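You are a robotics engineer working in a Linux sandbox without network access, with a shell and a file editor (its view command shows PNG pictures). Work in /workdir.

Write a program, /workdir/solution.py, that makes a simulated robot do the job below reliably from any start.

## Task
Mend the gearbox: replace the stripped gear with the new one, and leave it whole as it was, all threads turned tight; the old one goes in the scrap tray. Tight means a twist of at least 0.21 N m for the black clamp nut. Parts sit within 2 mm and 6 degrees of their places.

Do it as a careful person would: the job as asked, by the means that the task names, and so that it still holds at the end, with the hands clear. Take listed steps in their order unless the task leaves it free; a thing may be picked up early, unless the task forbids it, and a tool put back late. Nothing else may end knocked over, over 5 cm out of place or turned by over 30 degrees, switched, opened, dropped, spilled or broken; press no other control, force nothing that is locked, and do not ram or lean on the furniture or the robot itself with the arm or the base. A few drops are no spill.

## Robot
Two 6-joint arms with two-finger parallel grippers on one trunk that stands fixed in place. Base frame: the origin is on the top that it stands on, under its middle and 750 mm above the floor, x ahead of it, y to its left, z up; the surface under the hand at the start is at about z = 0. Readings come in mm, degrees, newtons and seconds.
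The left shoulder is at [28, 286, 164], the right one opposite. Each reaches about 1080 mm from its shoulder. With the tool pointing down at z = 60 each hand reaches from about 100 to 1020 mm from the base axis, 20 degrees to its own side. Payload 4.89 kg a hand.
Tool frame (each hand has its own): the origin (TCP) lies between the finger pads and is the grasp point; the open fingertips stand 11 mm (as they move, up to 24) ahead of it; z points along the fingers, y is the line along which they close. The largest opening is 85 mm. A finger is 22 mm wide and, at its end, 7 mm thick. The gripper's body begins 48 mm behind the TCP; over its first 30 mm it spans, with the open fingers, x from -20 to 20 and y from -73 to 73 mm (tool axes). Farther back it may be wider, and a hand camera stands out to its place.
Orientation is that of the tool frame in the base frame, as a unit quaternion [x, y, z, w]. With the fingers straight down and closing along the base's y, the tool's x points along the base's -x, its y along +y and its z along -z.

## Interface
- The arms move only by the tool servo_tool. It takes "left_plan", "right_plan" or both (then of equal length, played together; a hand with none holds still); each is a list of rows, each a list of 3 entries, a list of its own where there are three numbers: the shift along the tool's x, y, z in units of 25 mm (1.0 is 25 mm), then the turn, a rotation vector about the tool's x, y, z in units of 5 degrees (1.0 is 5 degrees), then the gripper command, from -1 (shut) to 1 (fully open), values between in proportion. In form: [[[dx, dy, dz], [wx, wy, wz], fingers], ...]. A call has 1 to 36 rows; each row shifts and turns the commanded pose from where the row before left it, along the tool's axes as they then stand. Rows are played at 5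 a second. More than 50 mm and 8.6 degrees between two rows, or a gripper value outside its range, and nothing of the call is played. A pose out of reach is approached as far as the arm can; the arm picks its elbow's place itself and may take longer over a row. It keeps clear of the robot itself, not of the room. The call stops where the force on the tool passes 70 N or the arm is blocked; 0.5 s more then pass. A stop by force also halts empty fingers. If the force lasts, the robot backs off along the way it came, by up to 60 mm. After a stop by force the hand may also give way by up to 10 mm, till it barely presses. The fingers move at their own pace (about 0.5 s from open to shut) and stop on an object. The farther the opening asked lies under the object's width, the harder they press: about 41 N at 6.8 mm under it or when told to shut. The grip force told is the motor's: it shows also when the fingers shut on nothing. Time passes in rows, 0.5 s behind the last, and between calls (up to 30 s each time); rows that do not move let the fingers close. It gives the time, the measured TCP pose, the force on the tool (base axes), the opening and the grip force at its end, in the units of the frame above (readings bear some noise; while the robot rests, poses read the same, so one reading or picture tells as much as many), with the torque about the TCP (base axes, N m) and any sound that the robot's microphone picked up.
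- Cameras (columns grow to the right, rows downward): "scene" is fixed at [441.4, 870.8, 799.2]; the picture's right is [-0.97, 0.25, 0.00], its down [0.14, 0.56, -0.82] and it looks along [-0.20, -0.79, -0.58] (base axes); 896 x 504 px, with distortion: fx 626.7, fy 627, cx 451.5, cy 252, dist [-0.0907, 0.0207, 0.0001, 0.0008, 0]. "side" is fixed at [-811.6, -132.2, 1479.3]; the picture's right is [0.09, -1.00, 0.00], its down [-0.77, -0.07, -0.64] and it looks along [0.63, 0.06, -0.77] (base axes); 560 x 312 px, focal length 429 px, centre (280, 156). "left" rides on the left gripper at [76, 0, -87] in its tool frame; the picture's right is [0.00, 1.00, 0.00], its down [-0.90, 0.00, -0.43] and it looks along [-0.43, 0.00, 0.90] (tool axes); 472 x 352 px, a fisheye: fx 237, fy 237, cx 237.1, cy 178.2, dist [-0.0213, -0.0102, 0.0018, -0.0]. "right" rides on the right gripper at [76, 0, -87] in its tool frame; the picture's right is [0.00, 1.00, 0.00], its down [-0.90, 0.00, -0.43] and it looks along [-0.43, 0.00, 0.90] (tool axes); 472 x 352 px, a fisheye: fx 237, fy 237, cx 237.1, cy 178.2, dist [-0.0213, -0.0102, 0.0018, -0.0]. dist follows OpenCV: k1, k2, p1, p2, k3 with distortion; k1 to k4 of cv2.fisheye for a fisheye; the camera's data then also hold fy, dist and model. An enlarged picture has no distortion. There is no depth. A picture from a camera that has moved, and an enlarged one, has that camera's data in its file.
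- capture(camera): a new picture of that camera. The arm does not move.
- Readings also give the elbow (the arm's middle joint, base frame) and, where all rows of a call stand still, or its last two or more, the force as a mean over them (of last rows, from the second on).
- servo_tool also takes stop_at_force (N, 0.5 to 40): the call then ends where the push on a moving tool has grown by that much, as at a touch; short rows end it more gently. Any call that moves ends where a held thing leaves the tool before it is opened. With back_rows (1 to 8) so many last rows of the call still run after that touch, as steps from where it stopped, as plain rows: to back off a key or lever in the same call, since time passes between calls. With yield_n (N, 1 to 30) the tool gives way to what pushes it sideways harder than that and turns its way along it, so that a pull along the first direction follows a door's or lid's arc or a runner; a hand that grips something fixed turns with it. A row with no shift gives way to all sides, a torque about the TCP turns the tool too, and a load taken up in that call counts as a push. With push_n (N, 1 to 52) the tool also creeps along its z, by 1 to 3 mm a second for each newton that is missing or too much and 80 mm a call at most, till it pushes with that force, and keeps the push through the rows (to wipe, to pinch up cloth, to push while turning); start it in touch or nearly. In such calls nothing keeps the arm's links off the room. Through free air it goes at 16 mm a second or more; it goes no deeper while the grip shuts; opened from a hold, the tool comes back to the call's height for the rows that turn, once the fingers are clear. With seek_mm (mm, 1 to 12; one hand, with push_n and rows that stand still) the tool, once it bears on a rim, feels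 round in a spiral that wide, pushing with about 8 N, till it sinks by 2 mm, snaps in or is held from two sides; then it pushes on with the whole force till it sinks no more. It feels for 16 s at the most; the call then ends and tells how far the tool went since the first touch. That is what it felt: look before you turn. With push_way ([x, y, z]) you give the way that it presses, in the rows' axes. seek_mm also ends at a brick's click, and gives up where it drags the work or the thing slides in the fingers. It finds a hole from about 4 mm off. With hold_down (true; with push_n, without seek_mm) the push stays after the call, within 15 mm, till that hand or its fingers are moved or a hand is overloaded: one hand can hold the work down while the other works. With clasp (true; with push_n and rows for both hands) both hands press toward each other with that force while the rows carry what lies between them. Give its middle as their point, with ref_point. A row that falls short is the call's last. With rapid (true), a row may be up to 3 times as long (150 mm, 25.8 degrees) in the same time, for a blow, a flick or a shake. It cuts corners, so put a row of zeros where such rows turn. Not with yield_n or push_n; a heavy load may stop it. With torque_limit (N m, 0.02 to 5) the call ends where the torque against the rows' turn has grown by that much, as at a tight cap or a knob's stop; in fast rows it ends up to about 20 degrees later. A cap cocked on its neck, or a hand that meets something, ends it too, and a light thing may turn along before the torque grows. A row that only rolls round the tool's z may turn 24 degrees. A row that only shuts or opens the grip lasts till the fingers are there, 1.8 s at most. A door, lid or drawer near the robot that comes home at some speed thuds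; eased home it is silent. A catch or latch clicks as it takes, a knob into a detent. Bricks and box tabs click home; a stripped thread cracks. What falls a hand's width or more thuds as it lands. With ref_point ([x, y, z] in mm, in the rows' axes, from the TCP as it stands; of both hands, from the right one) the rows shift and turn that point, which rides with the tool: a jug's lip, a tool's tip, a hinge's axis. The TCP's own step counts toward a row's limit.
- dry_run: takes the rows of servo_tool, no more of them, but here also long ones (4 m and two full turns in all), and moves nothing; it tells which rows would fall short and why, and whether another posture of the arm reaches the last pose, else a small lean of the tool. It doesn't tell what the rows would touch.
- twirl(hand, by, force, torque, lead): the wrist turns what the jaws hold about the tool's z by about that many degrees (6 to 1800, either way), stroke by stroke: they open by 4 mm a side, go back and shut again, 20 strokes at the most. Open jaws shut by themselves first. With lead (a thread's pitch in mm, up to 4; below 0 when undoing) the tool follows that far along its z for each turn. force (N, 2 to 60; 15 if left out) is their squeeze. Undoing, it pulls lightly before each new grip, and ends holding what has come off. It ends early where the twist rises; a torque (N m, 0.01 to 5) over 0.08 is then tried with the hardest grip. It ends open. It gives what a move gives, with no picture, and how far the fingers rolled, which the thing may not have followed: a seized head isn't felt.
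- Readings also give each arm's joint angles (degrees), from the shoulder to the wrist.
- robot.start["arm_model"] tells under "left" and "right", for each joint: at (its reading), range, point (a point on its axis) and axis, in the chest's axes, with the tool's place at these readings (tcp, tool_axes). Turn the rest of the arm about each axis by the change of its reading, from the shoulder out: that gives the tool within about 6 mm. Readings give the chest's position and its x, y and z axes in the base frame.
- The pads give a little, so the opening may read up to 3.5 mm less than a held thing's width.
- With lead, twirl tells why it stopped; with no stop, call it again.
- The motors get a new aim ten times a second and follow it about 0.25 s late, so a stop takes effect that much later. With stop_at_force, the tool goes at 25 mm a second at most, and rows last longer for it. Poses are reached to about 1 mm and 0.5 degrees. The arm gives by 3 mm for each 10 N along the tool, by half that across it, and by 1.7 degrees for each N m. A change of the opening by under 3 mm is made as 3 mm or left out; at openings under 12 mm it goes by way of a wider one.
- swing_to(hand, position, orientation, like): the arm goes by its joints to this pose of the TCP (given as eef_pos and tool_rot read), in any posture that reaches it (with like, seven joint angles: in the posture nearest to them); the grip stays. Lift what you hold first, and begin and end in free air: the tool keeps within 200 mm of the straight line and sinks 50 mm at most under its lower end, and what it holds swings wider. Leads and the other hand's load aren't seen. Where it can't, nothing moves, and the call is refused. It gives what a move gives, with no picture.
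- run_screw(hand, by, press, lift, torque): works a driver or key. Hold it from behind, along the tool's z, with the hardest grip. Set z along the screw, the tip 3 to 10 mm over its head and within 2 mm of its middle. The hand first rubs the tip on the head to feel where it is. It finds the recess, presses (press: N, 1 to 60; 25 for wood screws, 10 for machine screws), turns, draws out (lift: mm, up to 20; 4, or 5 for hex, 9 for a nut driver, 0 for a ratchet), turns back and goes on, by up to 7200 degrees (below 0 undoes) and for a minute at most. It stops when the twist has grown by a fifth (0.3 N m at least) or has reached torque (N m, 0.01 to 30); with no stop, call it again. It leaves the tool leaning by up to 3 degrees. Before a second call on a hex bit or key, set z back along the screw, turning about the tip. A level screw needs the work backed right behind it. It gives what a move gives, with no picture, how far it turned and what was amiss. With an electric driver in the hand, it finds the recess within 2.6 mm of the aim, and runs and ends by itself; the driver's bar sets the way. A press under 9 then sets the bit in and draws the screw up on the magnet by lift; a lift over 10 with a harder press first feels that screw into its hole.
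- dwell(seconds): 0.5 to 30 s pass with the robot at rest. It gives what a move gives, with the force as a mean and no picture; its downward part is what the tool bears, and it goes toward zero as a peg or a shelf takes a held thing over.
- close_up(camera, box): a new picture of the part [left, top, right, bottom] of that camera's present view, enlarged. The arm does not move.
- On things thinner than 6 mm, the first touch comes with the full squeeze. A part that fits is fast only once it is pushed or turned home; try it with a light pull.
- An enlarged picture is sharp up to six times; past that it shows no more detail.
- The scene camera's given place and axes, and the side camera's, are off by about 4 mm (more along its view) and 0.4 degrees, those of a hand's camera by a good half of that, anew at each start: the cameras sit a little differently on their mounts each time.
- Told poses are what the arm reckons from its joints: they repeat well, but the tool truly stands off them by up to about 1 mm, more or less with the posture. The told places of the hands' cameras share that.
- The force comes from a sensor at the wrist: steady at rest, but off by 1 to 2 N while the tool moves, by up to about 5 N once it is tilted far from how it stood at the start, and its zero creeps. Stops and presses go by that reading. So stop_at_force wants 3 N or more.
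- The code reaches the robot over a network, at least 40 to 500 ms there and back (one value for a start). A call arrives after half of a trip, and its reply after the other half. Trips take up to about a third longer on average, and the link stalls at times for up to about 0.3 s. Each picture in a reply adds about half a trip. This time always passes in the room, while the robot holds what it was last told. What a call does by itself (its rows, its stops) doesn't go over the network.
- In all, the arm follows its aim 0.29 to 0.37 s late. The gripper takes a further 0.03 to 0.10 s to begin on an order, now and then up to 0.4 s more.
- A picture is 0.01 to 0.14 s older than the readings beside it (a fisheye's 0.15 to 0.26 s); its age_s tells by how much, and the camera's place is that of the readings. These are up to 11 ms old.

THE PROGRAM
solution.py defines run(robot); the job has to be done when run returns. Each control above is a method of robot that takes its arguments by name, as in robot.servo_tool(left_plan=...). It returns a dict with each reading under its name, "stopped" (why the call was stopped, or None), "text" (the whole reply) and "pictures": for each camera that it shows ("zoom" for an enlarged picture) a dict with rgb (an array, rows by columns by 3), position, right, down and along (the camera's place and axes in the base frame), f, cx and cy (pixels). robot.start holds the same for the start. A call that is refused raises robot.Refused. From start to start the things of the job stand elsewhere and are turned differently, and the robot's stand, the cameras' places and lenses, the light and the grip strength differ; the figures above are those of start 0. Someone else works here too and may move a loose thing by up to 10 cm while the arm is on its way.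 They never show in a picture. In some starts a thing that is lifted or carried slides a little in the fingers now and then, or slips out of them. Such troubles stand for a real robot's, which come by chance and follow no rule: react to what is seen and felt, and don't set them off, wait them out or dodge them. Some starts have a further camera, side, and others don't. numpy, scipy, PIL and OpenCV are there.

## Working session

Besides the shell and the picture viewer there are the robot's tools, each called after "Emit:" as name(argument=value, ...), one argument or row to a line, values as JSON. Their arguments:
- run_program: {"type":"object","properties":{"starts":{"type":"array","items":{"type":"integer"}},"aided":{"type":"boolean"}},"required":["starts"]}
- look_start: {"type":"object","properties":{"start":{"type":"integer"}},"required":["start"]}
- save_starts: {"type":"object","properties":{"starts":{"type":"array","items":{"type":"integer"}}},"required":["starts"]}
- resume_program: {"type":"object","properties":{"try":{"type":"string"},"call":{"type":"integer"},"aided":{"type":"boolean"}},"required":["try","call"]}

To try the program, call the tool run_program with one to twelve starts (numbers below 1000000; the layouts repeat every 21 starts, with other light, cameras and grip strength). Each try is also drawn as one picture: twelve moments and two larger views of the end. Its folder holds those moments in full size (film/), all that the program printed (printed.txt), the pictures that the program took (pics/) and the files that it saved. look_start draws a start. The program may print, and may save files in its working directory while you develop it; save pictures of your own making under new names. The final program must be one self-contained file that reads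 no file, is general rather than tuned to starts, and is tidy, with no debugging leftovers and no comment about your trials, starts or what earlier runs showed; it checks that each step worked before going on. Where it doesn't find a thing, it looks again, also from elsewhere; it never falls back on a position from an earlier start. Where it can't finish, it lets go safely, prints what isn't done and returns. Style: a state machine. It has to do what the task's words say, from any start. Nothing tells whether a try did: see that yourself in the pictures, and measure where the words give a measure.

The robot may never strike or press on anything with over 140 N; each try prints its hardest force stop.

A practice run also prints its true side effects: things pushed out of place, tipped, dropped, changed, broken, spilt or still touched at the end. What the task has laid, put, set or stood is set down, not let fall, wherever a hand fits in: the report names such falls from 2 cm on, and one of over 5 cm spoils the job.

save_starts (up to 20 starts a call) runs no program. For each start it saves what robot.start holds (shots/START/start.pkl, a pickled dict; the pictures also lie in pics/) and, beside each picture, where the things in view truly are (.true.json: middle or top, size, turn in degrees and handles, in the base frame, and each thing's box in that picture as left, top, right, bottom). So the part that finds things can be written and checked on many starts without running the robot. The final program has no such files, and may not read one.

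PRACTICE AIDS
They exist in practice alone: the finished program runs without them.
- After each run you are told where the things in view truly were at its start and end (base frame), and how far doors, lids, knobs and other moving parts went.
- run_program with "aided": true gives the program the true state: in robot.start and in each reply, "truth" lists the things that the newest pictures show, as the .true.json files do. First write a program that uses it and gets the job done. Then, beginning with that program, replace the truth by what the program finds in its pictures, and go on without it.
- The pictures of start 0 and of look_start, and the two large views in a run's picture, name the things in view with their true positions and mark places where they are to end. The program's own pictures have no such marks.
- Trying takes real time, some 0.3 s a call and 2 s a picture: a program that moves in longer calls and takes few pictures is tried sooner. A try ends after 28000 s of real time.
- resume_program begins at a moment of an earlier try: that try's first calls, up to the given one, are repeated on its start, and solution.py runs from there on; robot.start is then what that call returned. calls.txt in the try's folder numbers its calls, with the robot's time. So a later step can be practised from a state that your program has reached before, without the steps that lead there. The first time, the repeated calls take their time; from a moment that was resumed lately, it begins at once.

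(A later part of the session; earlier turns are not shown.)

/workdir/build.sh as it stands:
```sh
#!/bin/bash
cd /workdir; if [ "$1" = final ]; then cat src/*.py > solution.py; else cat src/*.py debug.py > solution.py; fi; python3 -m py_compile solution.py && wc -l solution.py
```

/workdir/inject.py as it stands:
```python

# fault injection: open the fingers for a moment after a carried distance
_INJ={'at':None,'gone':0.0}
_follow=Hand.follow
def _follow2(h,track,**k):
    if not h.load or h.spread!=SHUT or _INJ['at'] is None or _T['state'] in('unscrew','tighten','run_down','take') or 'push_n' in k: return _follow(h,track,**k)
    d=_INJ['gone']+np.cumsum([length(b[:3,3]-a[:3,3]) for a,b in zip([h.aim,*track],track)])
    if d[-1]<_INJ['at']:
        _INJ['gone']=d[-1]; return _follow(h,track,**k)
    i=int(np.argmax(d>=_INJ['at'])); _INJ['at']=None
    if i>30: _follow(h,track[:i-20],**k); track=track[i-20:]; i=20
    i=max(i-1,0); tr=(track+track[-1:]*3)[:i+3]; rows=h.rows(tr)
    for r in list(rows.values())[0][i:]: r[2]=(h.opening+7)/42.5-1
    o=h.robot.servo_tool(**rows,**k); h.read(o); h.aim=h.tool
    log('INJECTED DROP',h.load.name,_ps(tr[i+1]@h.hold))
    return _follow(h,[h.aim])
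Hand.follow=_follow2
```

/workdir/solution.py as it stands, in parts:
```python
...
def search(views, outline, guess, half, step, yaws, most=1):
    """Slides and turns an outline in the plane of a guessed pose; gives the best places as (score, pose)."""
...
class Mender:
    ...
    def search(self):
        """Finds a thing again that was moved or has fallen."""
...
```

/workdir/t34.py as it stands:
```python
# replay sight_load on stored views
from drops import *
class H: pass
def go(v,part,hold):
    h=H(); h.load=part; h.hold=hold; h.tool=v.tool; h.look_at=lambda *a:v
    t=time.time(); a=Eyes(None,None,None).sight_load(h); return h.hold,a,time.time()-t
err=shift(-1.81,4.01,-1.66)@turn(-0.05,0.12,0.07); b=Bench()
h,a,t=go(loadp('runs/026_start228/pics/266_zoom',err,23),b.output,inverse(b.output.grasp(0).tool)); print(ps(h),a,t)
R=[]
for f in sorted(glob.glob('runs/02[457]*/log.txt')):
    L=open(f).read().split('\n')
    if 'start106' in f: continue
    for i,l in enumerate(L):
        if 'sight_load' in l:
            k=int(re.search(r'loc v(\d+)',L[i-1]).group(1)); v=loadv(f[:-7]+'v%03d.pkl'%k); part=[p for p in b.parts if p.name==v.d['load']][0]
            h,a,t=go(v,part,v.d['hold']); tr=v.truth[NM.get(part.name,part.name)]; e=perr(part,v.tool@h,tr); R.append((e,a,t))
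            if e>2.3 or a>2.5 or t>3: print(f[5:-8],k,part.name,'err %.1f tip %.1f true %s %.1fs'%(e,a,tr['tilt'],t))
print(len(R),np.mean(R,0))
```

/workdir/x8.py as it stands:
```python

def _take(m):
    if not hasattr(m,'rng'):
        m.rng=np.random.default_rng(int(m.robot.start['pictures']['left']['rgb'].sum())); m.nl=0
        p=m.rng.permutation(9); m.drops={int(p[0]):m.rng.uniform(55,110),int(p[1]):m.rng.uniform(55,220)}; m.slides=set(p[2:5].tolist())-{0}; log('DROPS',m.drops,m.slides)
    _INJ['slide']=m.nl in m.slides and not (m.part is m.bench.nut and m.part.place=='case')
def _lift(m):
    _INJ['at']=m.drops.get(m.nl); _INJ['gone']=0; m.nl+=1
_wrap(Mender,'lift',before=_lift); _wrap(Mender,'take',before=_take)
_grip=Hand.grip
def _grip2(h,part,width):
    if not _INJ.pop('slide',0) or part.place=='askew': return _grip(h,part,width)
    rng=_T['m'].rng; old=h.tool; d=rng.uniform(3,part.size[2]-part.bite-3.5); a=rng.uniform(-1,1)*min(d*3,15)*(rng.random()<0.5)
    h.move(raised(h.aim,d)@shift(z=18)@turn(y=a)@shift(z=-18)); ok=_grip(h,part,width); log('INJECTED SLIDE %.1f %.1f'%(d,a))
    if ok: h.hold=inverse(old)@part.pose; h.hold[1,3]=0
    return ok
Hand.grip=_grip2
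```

```bash
cd /workdir; ls x8.py
timeout 500 python3 mock.py 0 11 && ./build.sh && cat inject.py x8.py >> solution.py && python3 -m py_compile solution.py
```

```text
x8.py
0 OK t476 n232 cpu40 -190.0 45 28 154 27 15 cla:r>(270,80) cov:l>(250,-160) out:l>(290,-20) str:l15>s new:r>c out:l>c cov:l>c cla:r>c
11 OK t560 n302 cpu59 -190.0 37 22 148 50 22 cla:l>(190,-20) cov:l>(530,200) out:l>(250,-220) str:l>s new:r>(230,40) new:l15>c out:l>c cov:l>c cla:l>c
2101 solution.py
```

Emit:
run_program(
  starts=[234,235,236,237,238,239,240,241,244,245,246,247],
  aided=true,
)

```text
start 234: the program ran to its end; ended at 1318 s after 615 calls; force stops 0; side effects: none; picture: runs/028_start234/film.png
truly, at the start (base frame, mm): gearbox case middle [153.0, -75.0, 45.0], turned -86.0 degrees; brass pinion middle [149.0, -19.0, 59.0], turned -86.0 degrees; new gear middle [205.0, 223.0, 14.0], turned -124.0 degrees; orange output gear middle [156.0, -107.0, 82.0], turned -86.0 degrees; clear gearbox cover middle [153.0, -75.0, 84.0], turned -86.0 degrees; black clamp nut middle [152.0, -59.0, 93.0], turned -86.0 degrees; stripped gear middle [152.0, -59.0, 64.0], turned -86.0 degrees; gears scrap top [198.0, -375.0, 4.0], turned -96.0 degrees; gearbox leaflet middle [468.0, -100.0, 133.0], turned -77.0 degrees; green plug middle [376.0, -646.0, 11.0], turned -180.0 degrees; green plug middle [332.0, -646.0, 11.0], turned 180.0 degrees; red plug middle [294.0, -648.0, 10.0], turned -180.0 degrees; green lead middle [354.0, -748.0, 7.0]; red plug middle [250.0, -648.0, 10.0], turned -180.0 degrees; blue plug middle [212.0, -648.0, 9.0], turned -180.0 degrees; red lead middle [272.0, -749.0, 7.0]
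truly, at the end (base frame, mm): gearbox case middle [152.0, -72.0, 45.0], turned -85.0 degrees; brass pinion middle [148.0, -17.0, 59.0], turned -85.0 degrees; new gear middle [151.0, -56.0, 64.0], turned 5.0 degrees; orange output gear middle [154.0, -104.0, 82.0], turned -166.0 degrees; clear gearbox cover middle [152.0, -73.0, 84.0], turned -86.0 degrees; black clamp nut middle [151.0, -57.0, 93.0], turned -65.0 degrees; stripped gear middle [201.0, -351.0, 14.0], turned -96.0 degrees; gears scrap top [198.0, -375.0, 4.0], turned -96.0 degrees
aim: the new gear slipped out of the fingers
take: the fingers did not get hold of the new gear
take: the output gear is not where it was expected
lift: the output gear slipped out of the fingers
search: the output gear is not to be seen
lift: the cover slipped out of the fingers
The gearbox is mended.

start 235: the program ran to its end; ended at 954 s after 456 calls; force stops 0; side effects: none; picture: runs/028_start235/film.png
truly, at the start (base frame, mm): gearbox case middle [178.0, 22.0, 45.0], turned -39.0 degrees; brass pinion middle [135.0, 57.0, 59.0], turned -39.0 degrees; new gear middle [294.0, 294.0, 14.0], turned -85.0 degrees; orange output gear middle [203.0, 2.0, 82.0], turned -39.0 degrees; clear gearbox cover middle [178.0, 22.0, 84.0], turned -39.0 degrees; black clamp nut middle [166.0, 32.0, 93.0], turned -39.0 degrees; stripped gear middle [166.0, 32.0, 64.0], turned -39.0 degrees; gears scrap top [242.0, -329.0, 4.0], turned -65.0 degrees; gearbox leaflet middle [463.0, -37.0, 133.0], turned -89.0 degrees; spares tray middle [298.0, 295.0, 21.0], turned -85.0 degrees; scrap tray middle [242.0, -329.0, 26.0], turned -65.0 degrees
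truly, at the end (base frame, mm): gearbox case middle [177.0, 21.0, 45.0], turned -39.0 degrees; brass pinion middle [133.0, 56.0, 59.0], turned -38.0 degrees; new gear middle [165.0, 31.0, 64.0], turned -129.0 degrees; orange output gear middle [202.0, 1.0, 82.0], turned -128.0 degrees; clear gearbox cover middle [178.0, 20.0, 84.0], turned -39.0 degrees; black clamp nut middle [165.0, 31.0, 93.0], turned 66.0 degrees; stripped gear middle [238.0, -330.0, 14.0], turned -65.0 degrees; gears scrap top [242.0, -329.0, 4.0], turned -65.0 degrees
set_down: the cover slipped out of the fingers
search: the left arm found no free way
lift: the clamp nut slipped out of the fingers
The gearbox is mended.

start 236: the program ran to its end; ended at 1330 s after 414 calls; force stops 0; side effects: none; picture: runs/028_start236/film.png
truly, at the start (base frame, mm): gearbox case middle [193.0, -38.0, 45.0], turned -108.0 degrees; brass pinion middle [210.0, 15.0, 59.0], turned -108.0 degrees; new gear middle [217.0, 178.0, 14.0], turned -89.0 degrees; orange output gear middle [183.0, -69.0, 82.0], turned -108.0 degrees; clear gearbox cover middle [193.0, -38.0, 84.0], turned -108.0 degrees; black clamp nut middle [198.0, -23.0, 93.0], turned -108.0 degrees; stripped gear middle [198.0, -23.0, 64.0], turned -108.0 degrees; gears scrap top [212.0, -426.0, 4.0], turned -77.0 degrees; gearbox leaflet middle [445.0, -159.0, 133.0], turned -91.0 degrees; green plug middle [376.0, -646.0, 11.0], turned -180.0 degrees; green plug middle [332.0, -646.0, 11.0], turned 180.0 degrees; red plug middle [294.0, -648.0, 10.0], turned -180.0 degrees; spares tray middle [221.0, 178.0, 21.0], turned -89.0 degrees; green lead middle [354.0, -748.0, 7.0]
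truly, at the end (base frame, mm): gearbox case middle [192.0, -38.0, 45.0], turned -108.0 degrees; brass pinion middle [209.0, 15.0, 59.0], turned -108.0 degrees; new gear middle [216.0, 179.0, 14.0], turned -89.0 degrees; orange output gear middle [183.0, -69.0, 82.0], turned -108.0 degrees; clear gearbox cover middle [313.0, 61.0, 8.0], turned -105.0 degrees; black clamp nut middle [352.0, 301.0, 13.0], turned -146.0 degrees; stripped gear middle [197.0, -23.0, 64.0], turned -108.0 degrees; gears scrap top [212.0, -426.0, 4.0], turned -77.0 degrees
set_down: the cover slipped out of the fingers
approach: the cover cannot be taken as it lies
approach: the cover cannot be taken as it lies
approach: the cover cannot be taken as it lies
approach: the cover cannot be taken as it lies
search: the left arm found no free way
approach: the cover cannot be taken as it lies
approach: the cover cannot be taken as it lies
approach: the cover cannot be taken as it lies
approach: the cover cannot be taken as it lies
Not done: the stripped gear is not in the scrap tray; the new gear is not in its place; the cover is not in its place; the clamp nut is not in its place; the clamp nut has not been tightened.

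start 237: the program ran to its end; ended at 1067 s after 488 calls; force stops 0; side effects: none; picture: runs/028_start237/film.png
truly, at the start (base frame, mm): gearbox case middle [153.0, 11.0, 45.0], turned -59.0 degrees; brass pinion middle [124.0, 59.0, 59.0], turned -59.0 degrees; new gear middle [241.0, 251.0, 14.0], turned -94.0 degrees; orange output gear middle [170.0, -16.0, 82.0], turned -59.0 degrees; clear gearbox cover middle [153.0, 11.0, 84.0], turned -59.0 degrees; black clamp nut middle [145.0, 25.0, 93.0], turned -59.0 degrees; stripped gear middle [145.0, 25.0, 64.0], turned -59.0 degrees; gears scrap top [216.0, -292.0, 4.0], turned -70.0 degrees; gearbox leaflet middle [452.0, -87.0, 133.0], turned -88.0 degrees; spares tray middle [245.0, 251.0, 21.0], turned -94.0 degrees
truly, at the end (base frame, mm): gearbox case middle [152.0, 10.0, 45.0], turned -58.0 degrees; brass pinion middle [122.0, 58.0, 59.0], turned -58.0 degrees; new gear middle [144.0, 24.0, 64.0], turned -58.0 degrees; orange output gear middle [169.0, -17.0, 82.0], turned -58.0 degrees; clear gearbox cover middle [152.0, 10.0, 84.0], turned -58.0 degrees; black clamp nut middle [143.0, 24.0, 93.0], turned -55.0 degrees; stripped gear middle [212.0, -318.0, 14.0], turned -71.0 degrees; gears scrap top [216.0, -292.0, 4.0], turned -70.0 degrees
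set_down: the clamp nut slipped out of the fingers
search: the left arm found no free way
search: the left arm found no free way
set_down: the cover slipped out of the fingers
The gearbox is mended.

start 238: the program ran to its end; ended at 917 s after 431 calls; force stops 0; side effects: none; picture: runs/028_start238/film.png
truly, at the start (base frame, mm): gearbox case middle [188.0, -148.0, 45.0], turned -47.0 degrees; brass pinion middle [149.0, -107.0, 59.0], turned -47.0 degrees; new gear middle [216.0, 191.0, 14.0], turned -106.0 degrees; orange output gear middle [210.0, -171.0, 82.0], turned -47.0 degrees; clear gearbox cover middle [188.0, -148.0, 84.0], turned -47.0 degrees; black clamp nut middle [177.0, -136.0, 93.0], turned -47.0 degrees; stripped gear middle [177.0, -136.0, 64.0], turned -47.0 degrees; gears scrap top [211.0, -351.0, 4.0], turned -78.0 degrees; gearbox leaflet middle [470.0, -79.0, 133.0], turned -104.0 degrees; green plug middle [376.0, -596.0, 11.0], turned -180.0 degrees; green plug middle [332.0, -596.0, 11.0], turned 180.0 degrees; red plug middle [294.0, -598.0, 10.0], turned -180.0 degrees; green lead middle [354.0, -698.0, 7.0]; red plug middle [250.0, -598.0, 10.0], turned -180.0 degrees; red lead middle [272.0, -699.0, 7.0]; blue plug middle [212.0, -598.0, 9.0], turned -180.0 degrees
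truly, at the end (base frame, mm): gearbox case middle [187.0, -147.0, 45.0], turned -47.0 degrees; brass pinion middle [148.0, -106.0, 59.0], turned -47.0 degrees; new gear middle [176.0, -135.0, 64.0], turned -136.0 degrees; orange output gear middle [209.0, -170.0, 82.0], turned -96.0 degrees; clear gearbox cover middle [187.0, -147.0, 84.0], turned -47.0 degrees; black clamp nut middle [176.0, -135.0, 93.0], turned 78.0 degrees; stripped gear middle [214.0, -329.0, 14.0], turned -167.0 degrees; gears scrap top [211.0, -351.0, 4.0], turned -78.0 degrees
lift: the stripped gear slipped out of the fingers
lift: the output gear slipped out of the fingers
The gearbox is mended.

start 239: the program ran to its end; ended at 907 s after 415 calls; force stops 0; side effects: none; picture: runs/028_start239/film.png
truly, at the start (base frame, mm): gearbox case middle [207.0, -180.0, 45.0], turned -90.0 degrees; brass pinion middle [207.0, -124.0, 59.0], turned -90.0 degrees; new gear middle [209.0, 219.0, 14.0], turned -102.0 degrees; orange output gear middle [207.0, -212.0, 82.0], turned -90.0 degrees; clear gearbox cover middle [207.0, -180.0, 84.0], turned -90.0 degrees; black clamp nut middle [207.0, -164.0, 93.0], turned -90.0 degrees; stripped gear middle [207.0, -164.0, 64.0], turned -90.0 degrees; gears scrap top [246.0, -381.0, 4.0], turned -60.0 degrees; gearbox leaflet middle [472.0, -130.0, 133.0], turned -93.0 degrees; green plug middle [376.0, -646.0, 11.0], turned -180.0 degrees; green plug middle [332.0, -646.0, 11.0], turned 180.0 degrees; red plug middle [294.0, -648.0, 10.0], turned -180.0 degrees; green lead middle [354.0, -748.0, 7.0]; red plug middle [250.0, -648.0, 10.0], turned -180.0 degrees; red lead middle [272.0, -749.0, 7.0]; blue plug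 middle [212.0, -648.0, 9.0], turned -180.0 degrees
truly, at the end (base frame, mm): gearbox case middle [207.0, -179.0, 45.0], turned -90.0 degrees; brass pinion middle [207.0, -123.0, 59.0], turned -90.0 degrees; new gear middle [207.0, -163.0, 64.0], turned -90.0 degrees; orange output gear middle [208.0, -211.0, 82.0], turned -90.0 degrees; clear gearbox cover middle [208.0, -179.0, 84.0], turned -89.0 degrees; black clamp nut middle [207.0, -163.0, 93.0], turned -65.0 degrees; stripped gear middle [244.0, -364.0, 14.0], turned -61.0 degrees; gears scrap top [246.0, -381.0, 4.0], turned -60.0 degrees
set_down: the output gear slipped out of the fingers
aim: the new gear slipped out of the fingers
The gearbox is mended.

start 240: the program ran to its end; ended at 1179 s after 526 calls; force stops 0; side effects: none; picture: runs/028_start240/film.png
truly, at the start (base frame, mm): gearbox case middle [138.0, -3.0, 45.0], turned -90.0 degrees; brass pinion middle [138.0, 53.0, 59.0], turned -90.0 degrees; new gear middle [205.0, 193.0, 14.0], turned -80.0 degrees; orange output gear middle [138.0, -35.0, 82.0], turned -90.0 degrees; clear gearbox cover middle [138.0, -3.0, 84.0], turned -90.0 degrees; black clamp nut middle [138.0, 13.0, 93.0], turned -90.0 degrees; stripped gear middle [138.0, 13.0, 64.0], turned -90.0 degrees; gears scrap top [230.0, -293.0, 4.0], turned -77.0 degrees; gearbox leaflet middle [484.0, -29.0, 133.0], turned -71.0 degrees; green plug middle [376.0, -546.0, 11.0], turned -180.0 degrees; green plug middle [332.0, -546.0, 11.0], turned 180.0 degrees; spares tray middle [209.0, 193.0, 21.0], turned -80.0 degrees; red plug middle [294.0, -548.0, 10.0], turned -180.0 degrees
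truly, at the end (base frame, mm): gearbox case middle [137.0, -5.0, 45.0], turned -89.0 degrees; brass pinion middle [136.0, 51.0, 59.0], turned -89.0 degrees; new gear middle [137.0, 11.0, 64.0], turned -90.0 degrees; orange output gear middle [137.0, -37.0, 82.0], turned -90.0 degrees; clear gearbox cover middle [137.0, -5.0, 84.0], turned -90.0 degrees; black clamp nut middle [137.0, 11.0, 93.0], turned -157.0 degrees; stripped gear middle [228.0, -300.0, 14.0], turned -78.0 degrees; gears scrap top [230.0, -293.0, 4.0], turned -77.0 degrees
set_down: the cover slipped out of the fingers
take: the output gear is not where it was expected
lift: the cover slipped out of the fingers
aim: the cover slipped out of the fingers
lift: the cover slipped out of the fingers
The gearbox is mended.

start 241: the program ran to its end; ended at 1023 s after 464 calls; force stops 0; side effects: none; picture: runs/028_start241/film.png
truly, at the start (base frame, mm): gearbox case middle [208.0, -298.0, 45.0], turned -54.0 degrees; brass pinion middle [174.0, -253.0, 59.0], turned -54.0 degrees; new gear middle [233.0, -20.0, 14.0], turned -93.0 degrees; orange output gear middle [227.0, -324.0, 82.0], turned -54.0 degrees; clear gearbox cover middle [208.0, -298.0, 84.0], turned -54.0 degrees; black clamp nut middle [198.0, -286.0, 93.0], turned -54.0 degrees; stripped gear middle [198.0, -286.0, 64.0], turned -54.0 degrees; gears scrap top [198.0, -607.0, 4.0], turned -110.0 degrees; gearbox leaflet middle [482.0, -312.0, 133.0], turned -72.0 degrees; spares tray middle [237.0, -21.0, 21.0], turned -93.0 degrees; scrap tray middle [198.0, -607.0, 26.0], turned -110.0 degrees
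truly, at the end (base frame, mm): gearbox case middle [207.0, -297.0, 45.0], turned -54.0 degrees; brass pinion middle [174.0, -252.0, 59.0], turned -53.0 degrees; new gear middle [198.0, -285.0, 64.0], turned -54.0 degrees; orange output gear middle [226.0, -323.0, 82.0], turned 37.0 degrees; clear gearbox cover middle [207.0, -297.0, 84.0], turned -53.0 degrees; black clamp nut middle [197.0, -284.0, 93.0], turned -134.0 degrees; stripped gear middle [190.0, -582.0, 14.0], turned 100.0 degrees; gears scrap top [198.0, -607.0, 4.0], turned -110.0 degrees
set_down: the clamp nut slipped out of the fingers
set_down: the stripped gear slipped out of the fingers
The gearbox is mended.

start 244: the program ran to its end; ended at 946 s after 463 calls; force stops 0; side effects: none; picture: runs/028_start244/film.png
truly, at the start (base frame, mm): gearbox case middle [246.0, -289.0, 45.0], turned -97.0 degrees; brass pinion middle [253.0, -233.0, 59.0], turned -97.0 degrees; new gear middle [214.0, -92.0, 14.0], turned -86.0 degrees; orange output gear middle [242.0, -321.0, 82.0], turned -97.0 degrees; clear gearbox cover middle [246.0, -289.0, 84.0], turned -97.0 degrees; black clamp nut middle [248.0, -273.0, 93.0], turned -97.0 degrees; stripped gear middle [248.0, -273.0, 64.0], turned -97.0 degrees; gears scrap top [231.0, -629.0, 4.0], turned -113.0 degrees; gearbox leaflet middle [470.0, -330.0, 133.0], turned -97.0 degrees; spares tray middle [218.0, -92.0, 21.0], turned -86.0 degrees; scrap tray middle [231.0, -629.0, 26.0], turned -113.0 degrees; green plug middle [376.0, -846.0, 11.0], turned -180.0 degrees; green plug middle [332.0, -846.0, 11.0], turned 180.0 degrees; red plug middle [294.0, -848.0, 10.0], turned -180.0 degrees
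truly, at the end (base frame, mm): gearbox case middle [246.0, -287.0, 45.0], turned -97.0 degrees; brass pinion middle [252.0, -231.0, 59.0], turned -97.0 degrees; new gear middle [248.0, -271.0, 64.0], turned -97.0 degrees; orange output gear middle [242.0, -319.0, 82.0], turned -97.0 degrees; clear gearbox cover middle [246.0, -287.0, 84.0], turned -97.0 degrees; black clamp nut middle [248.0, -271.0, 93.0], turned 68.0 degrees; stripped gear middle [236.0, -657.0, 14.0], turned -173.0 degrees; gears scrap top [231.0, -629.0, 4.0], turned -113.0 degrees
set_down: the clamp nut slipped out of the fingers
lift: the stripped gear slipped out of the fingers
The gearbox is mended.

start 245: the program ran to its end; ended at 991 s after 423 calls; force stops 0; side effects: none; picture: runs/028_start245/film.png
truly, at the start (base frame, mm): gearbox case middle [187.0, 28.0, 45.0], turned -65.0 degrees; brass pinion middle [163.0, 79.0, 59.0], turned -65.0 degrees; new gear middle [213.0, 289.0, 14.0], turned -65.0 degrees; orange output gear middle [200.0, -1.0, 82.0], turned -65.0 degrees; clear gearbox cover middle [187.0, 28.0, 84.0], turned -65.0 degrees; black clamp nut middle [180.0, 42.0, 93.0], turned -65.0 degrees; stripped gear middle [180.0, 42.0, 64.0], turned -65.0 degrees; gears scrap top [201.0, -312.0, 4.0], turned -82.0 degrees; gearbox leaflet middle [483.0, 45.0, 133.0], turned -73.0 degrees
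truly, at the end (base frame, mm): gearbox case middle [185.0, 27.0, 45.0], turned -65.0 degrees; brass pinion middle [161.0, 78.0, 59.0], turned -65.0 degrees; new gear middle [178.0, 42.0, 64.0], turned -65.0 degrees; orange output gear middle [199.0, -2.0, 82.0], turned -155.0 degrees; clear gearbox cover middle [185.0, 28.0, 84.0], turned -65.0 degrees; black clamp nut middle [178.0, 41.0, 93.0], turned 21.0 degrees; stripped gear middle [195.0, -318.0, 14.0], turned -142.0 degrees; gears scrap top [201.0, -312.0, 4.0], turned -82.0 degrees
lift: the cover slipped out of the fingers
aim: the cover slipped out of the fingers
The gearbox is mended.

start 246: the program ran to its end; ended at 1117 s after 453 calls; force stops 0; side effects: none; picture: runs/028_start246/film.png
truly, at the start (base frame, mm): gearbox case middle [153.0, -49.0, 45.0], turned -60.0 degrees; brass pinion middle [124.0, -1.0, 59.0], turned -60.0 degrees; new gear middle [201.0, 214.0, 14.0], turned -76.0 degrees; orange output gear middle [169.0, -77.0, 82.0], turned -60.0 degrees; clear gearbox cover middle [153.0, -49.0, 84.0], turned -60.0 degrees; black clamp nut middle [145.0, -36.0, 93.0], turned -60.0 degrees; stripped gear middle [145.0, -36.0, 64.0], turned -60.0 degrees; gears scrap top [236.0, -285.0, 4.0], turned -69.0 degrees; gearbox leaflet middle [414.0, 90.0, 133.0], turned -91.0 degrees; green plug middle [376.0, -547.0, 11.0], turned -180.0 degrees; green plug middle [332.0, -547.0, 11.0], turned 180.0 degrees; red plug middle [294.0, -548.0, 10.0], turned 180.0 degrees; green lead middle [354.0, -649.0, 7.0]; red plug middle [250.0, -548.0, 10.0], turned -180.0 degrees; scrap tray middle [236.0, -285.0, 26.0], turned -69.0 degrees; spares tray middle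 [205.0, 215.0, 21.0], turned -76.0 degrees
truly, at the end (base frame, mm): gearbox case middle [151.0, -49.0, 45.0], turned -59.0 degrees; brass pinion middle [122.0, 0.0, 59.0], turned -59.0 degrees; new gear middle [143.0, -35.0, 64.0], turned 31.0 degrees; orange output gear middle [167.0, -76.0, 82.0], turned 30.0 degrees; clear gearbox cover middle [150.0, -49.0, 84.0], turned -59.0 degrees; black clamp nut middle [143.0, -35.0, 93.0], turned 127.0 degrees; stripped gear middle [230.0, -287.0, 14.0], turned -69.0 degrees; gears scrap top [236.0, -285.0, 4.0], turned -69.0 degrees
set_down: the clamp nut slipped out of the fingers
set_down: the cover slipped out of the fingers
The gearbox is mended.

start 247: the program ran to its end; ended at 918 s after 461 calls; force stops 0; side effects: none; picture: runs/028_start247/film.png
truly, at the start (base frame, mm): gearbox case middle [198.0, 55.0, 45.0], turned -69.0 degrees; brass pinion middle [178.0, 107.0, 59.0], turned -69.0 degrees; new gear middle [215.0, 321.0, 14.0], turned -68.0 degrees; orange output gear middle [210.0, 25.0, 82.0], turned -69.0 degrees; clear gearbox cover middle [198.0, 55.0, 84.0], turned -69.0 degrees; black clamp nut middle [192.0, 70.0, 93.0], turned -69.0 degrees; stripped gear middle [192.0, 70.0, 64.0], turned -69.0 degrees; gears scrap top [226.0, -281.0, 4.0], turned -96.0 degrees; gearbox leaflet middle [469.0, -62.0, 133.0], turned -78.0 degrees; blue t-shirt middle [311.0, 572.0, 28.0], its own corners (two of the hem, then the upper outer ends) [[252.0, 520.0, 2.0], [290.0, 608.0, 1.0], [369.0, 508.0, 1.0], [327.0, 525.0, 37.0]], the middle of its top edge [335.0, 535.0, 29.0], 22% lying open
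truly, at the end (base frame, mm): gearbox case middle [196.0, 54.0, 45.0], turned -68.0 degrees; brass pinion middle [176.0, 106.0, 59.0], turned -68.0 degrees; new gear middle [190.0, 69.0, 64.0], turned -68.0 degrees; orange output gear middle [208.0, 24.0, 82.0], turned -38.0 degrees; clear gearbox cover middle [196.0, 53.0, 84.0], turned -68.0 degrees; black clamp nut middle [190.0, 68.0, 93.0], turned -67.0 degrees; stripped gear middle [225.0, -275.0, 14.0], turned -96.0 degrees; gears scrap top [226.0, -281.0, 4.0], turned -96.0 degrees
set_down: the cover slipped out of the fingers
set_down: the output gear slipped out of the fingers
tighten: row 1 steps farther than a row can; nothing moved
approach: the clamp nut is not where it was expected
The gearbox is mended.
```

```bash
cd /workdir && ls && wc -l src/* && ls runs | tail -20
```

```text
__pycache__
build.sh
dbg.pkl
debug.py
dev.py
drops.pkl
drops.py
e1.py
e2.py
e3.py
e4.py
e5.py
e6.py
e7.py
e8.py
ed.py
fit0.py
fit1.py
idx.py
inject.py
kin0.py
lib0.py
mock.py
mockall.sh
mont.py
mount2.pkl
overviews
pics
room_show.py
runs
shots
solution.py
src
src_v1
src_v2
src_v3
src_v4
st.sh
start0
sv.py
sv2.py
sv3.py
t1.py
t10.py
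t11.py
t12.py
t13.py
t14.py
t15.py
t16.py
t17.py
t18.py
t19.py
t2.py
t20.py
t21.py
t22.py
t23.py
t24.py
t25.py
t3.py
t30.py
t31.py
t32.py
t33.out
t33.py
t34.py
t3b.py
t4.py
t5.py
t6.py
t7.py
t8.py
t9.py
tp.pkl
tq.py
truth.py
v
x1.py
x2.py
x3.py
x4.py
x5.py
x6.py
x7.py
x8.py
   87 src/a_geometry.py
   89 src/b_view.py
  282 src/c_edges.py
  283 src/d_things.py
   69 src/e_arm.py
  211 src/f_hand.py
  196 src/g_plan.py
  301 src/h_eyes.py
  512 src/i_job.py
 2030 total
026_start220
026_start226
026_start228
026_start230
027_start228
027_start231
027_start232
027_start233
028_start234
028_start235
028_start236
028_start237
028_start238
028_start239
028_start240
028_start241
028_start244
028_start245
028_start246
028_start247
```

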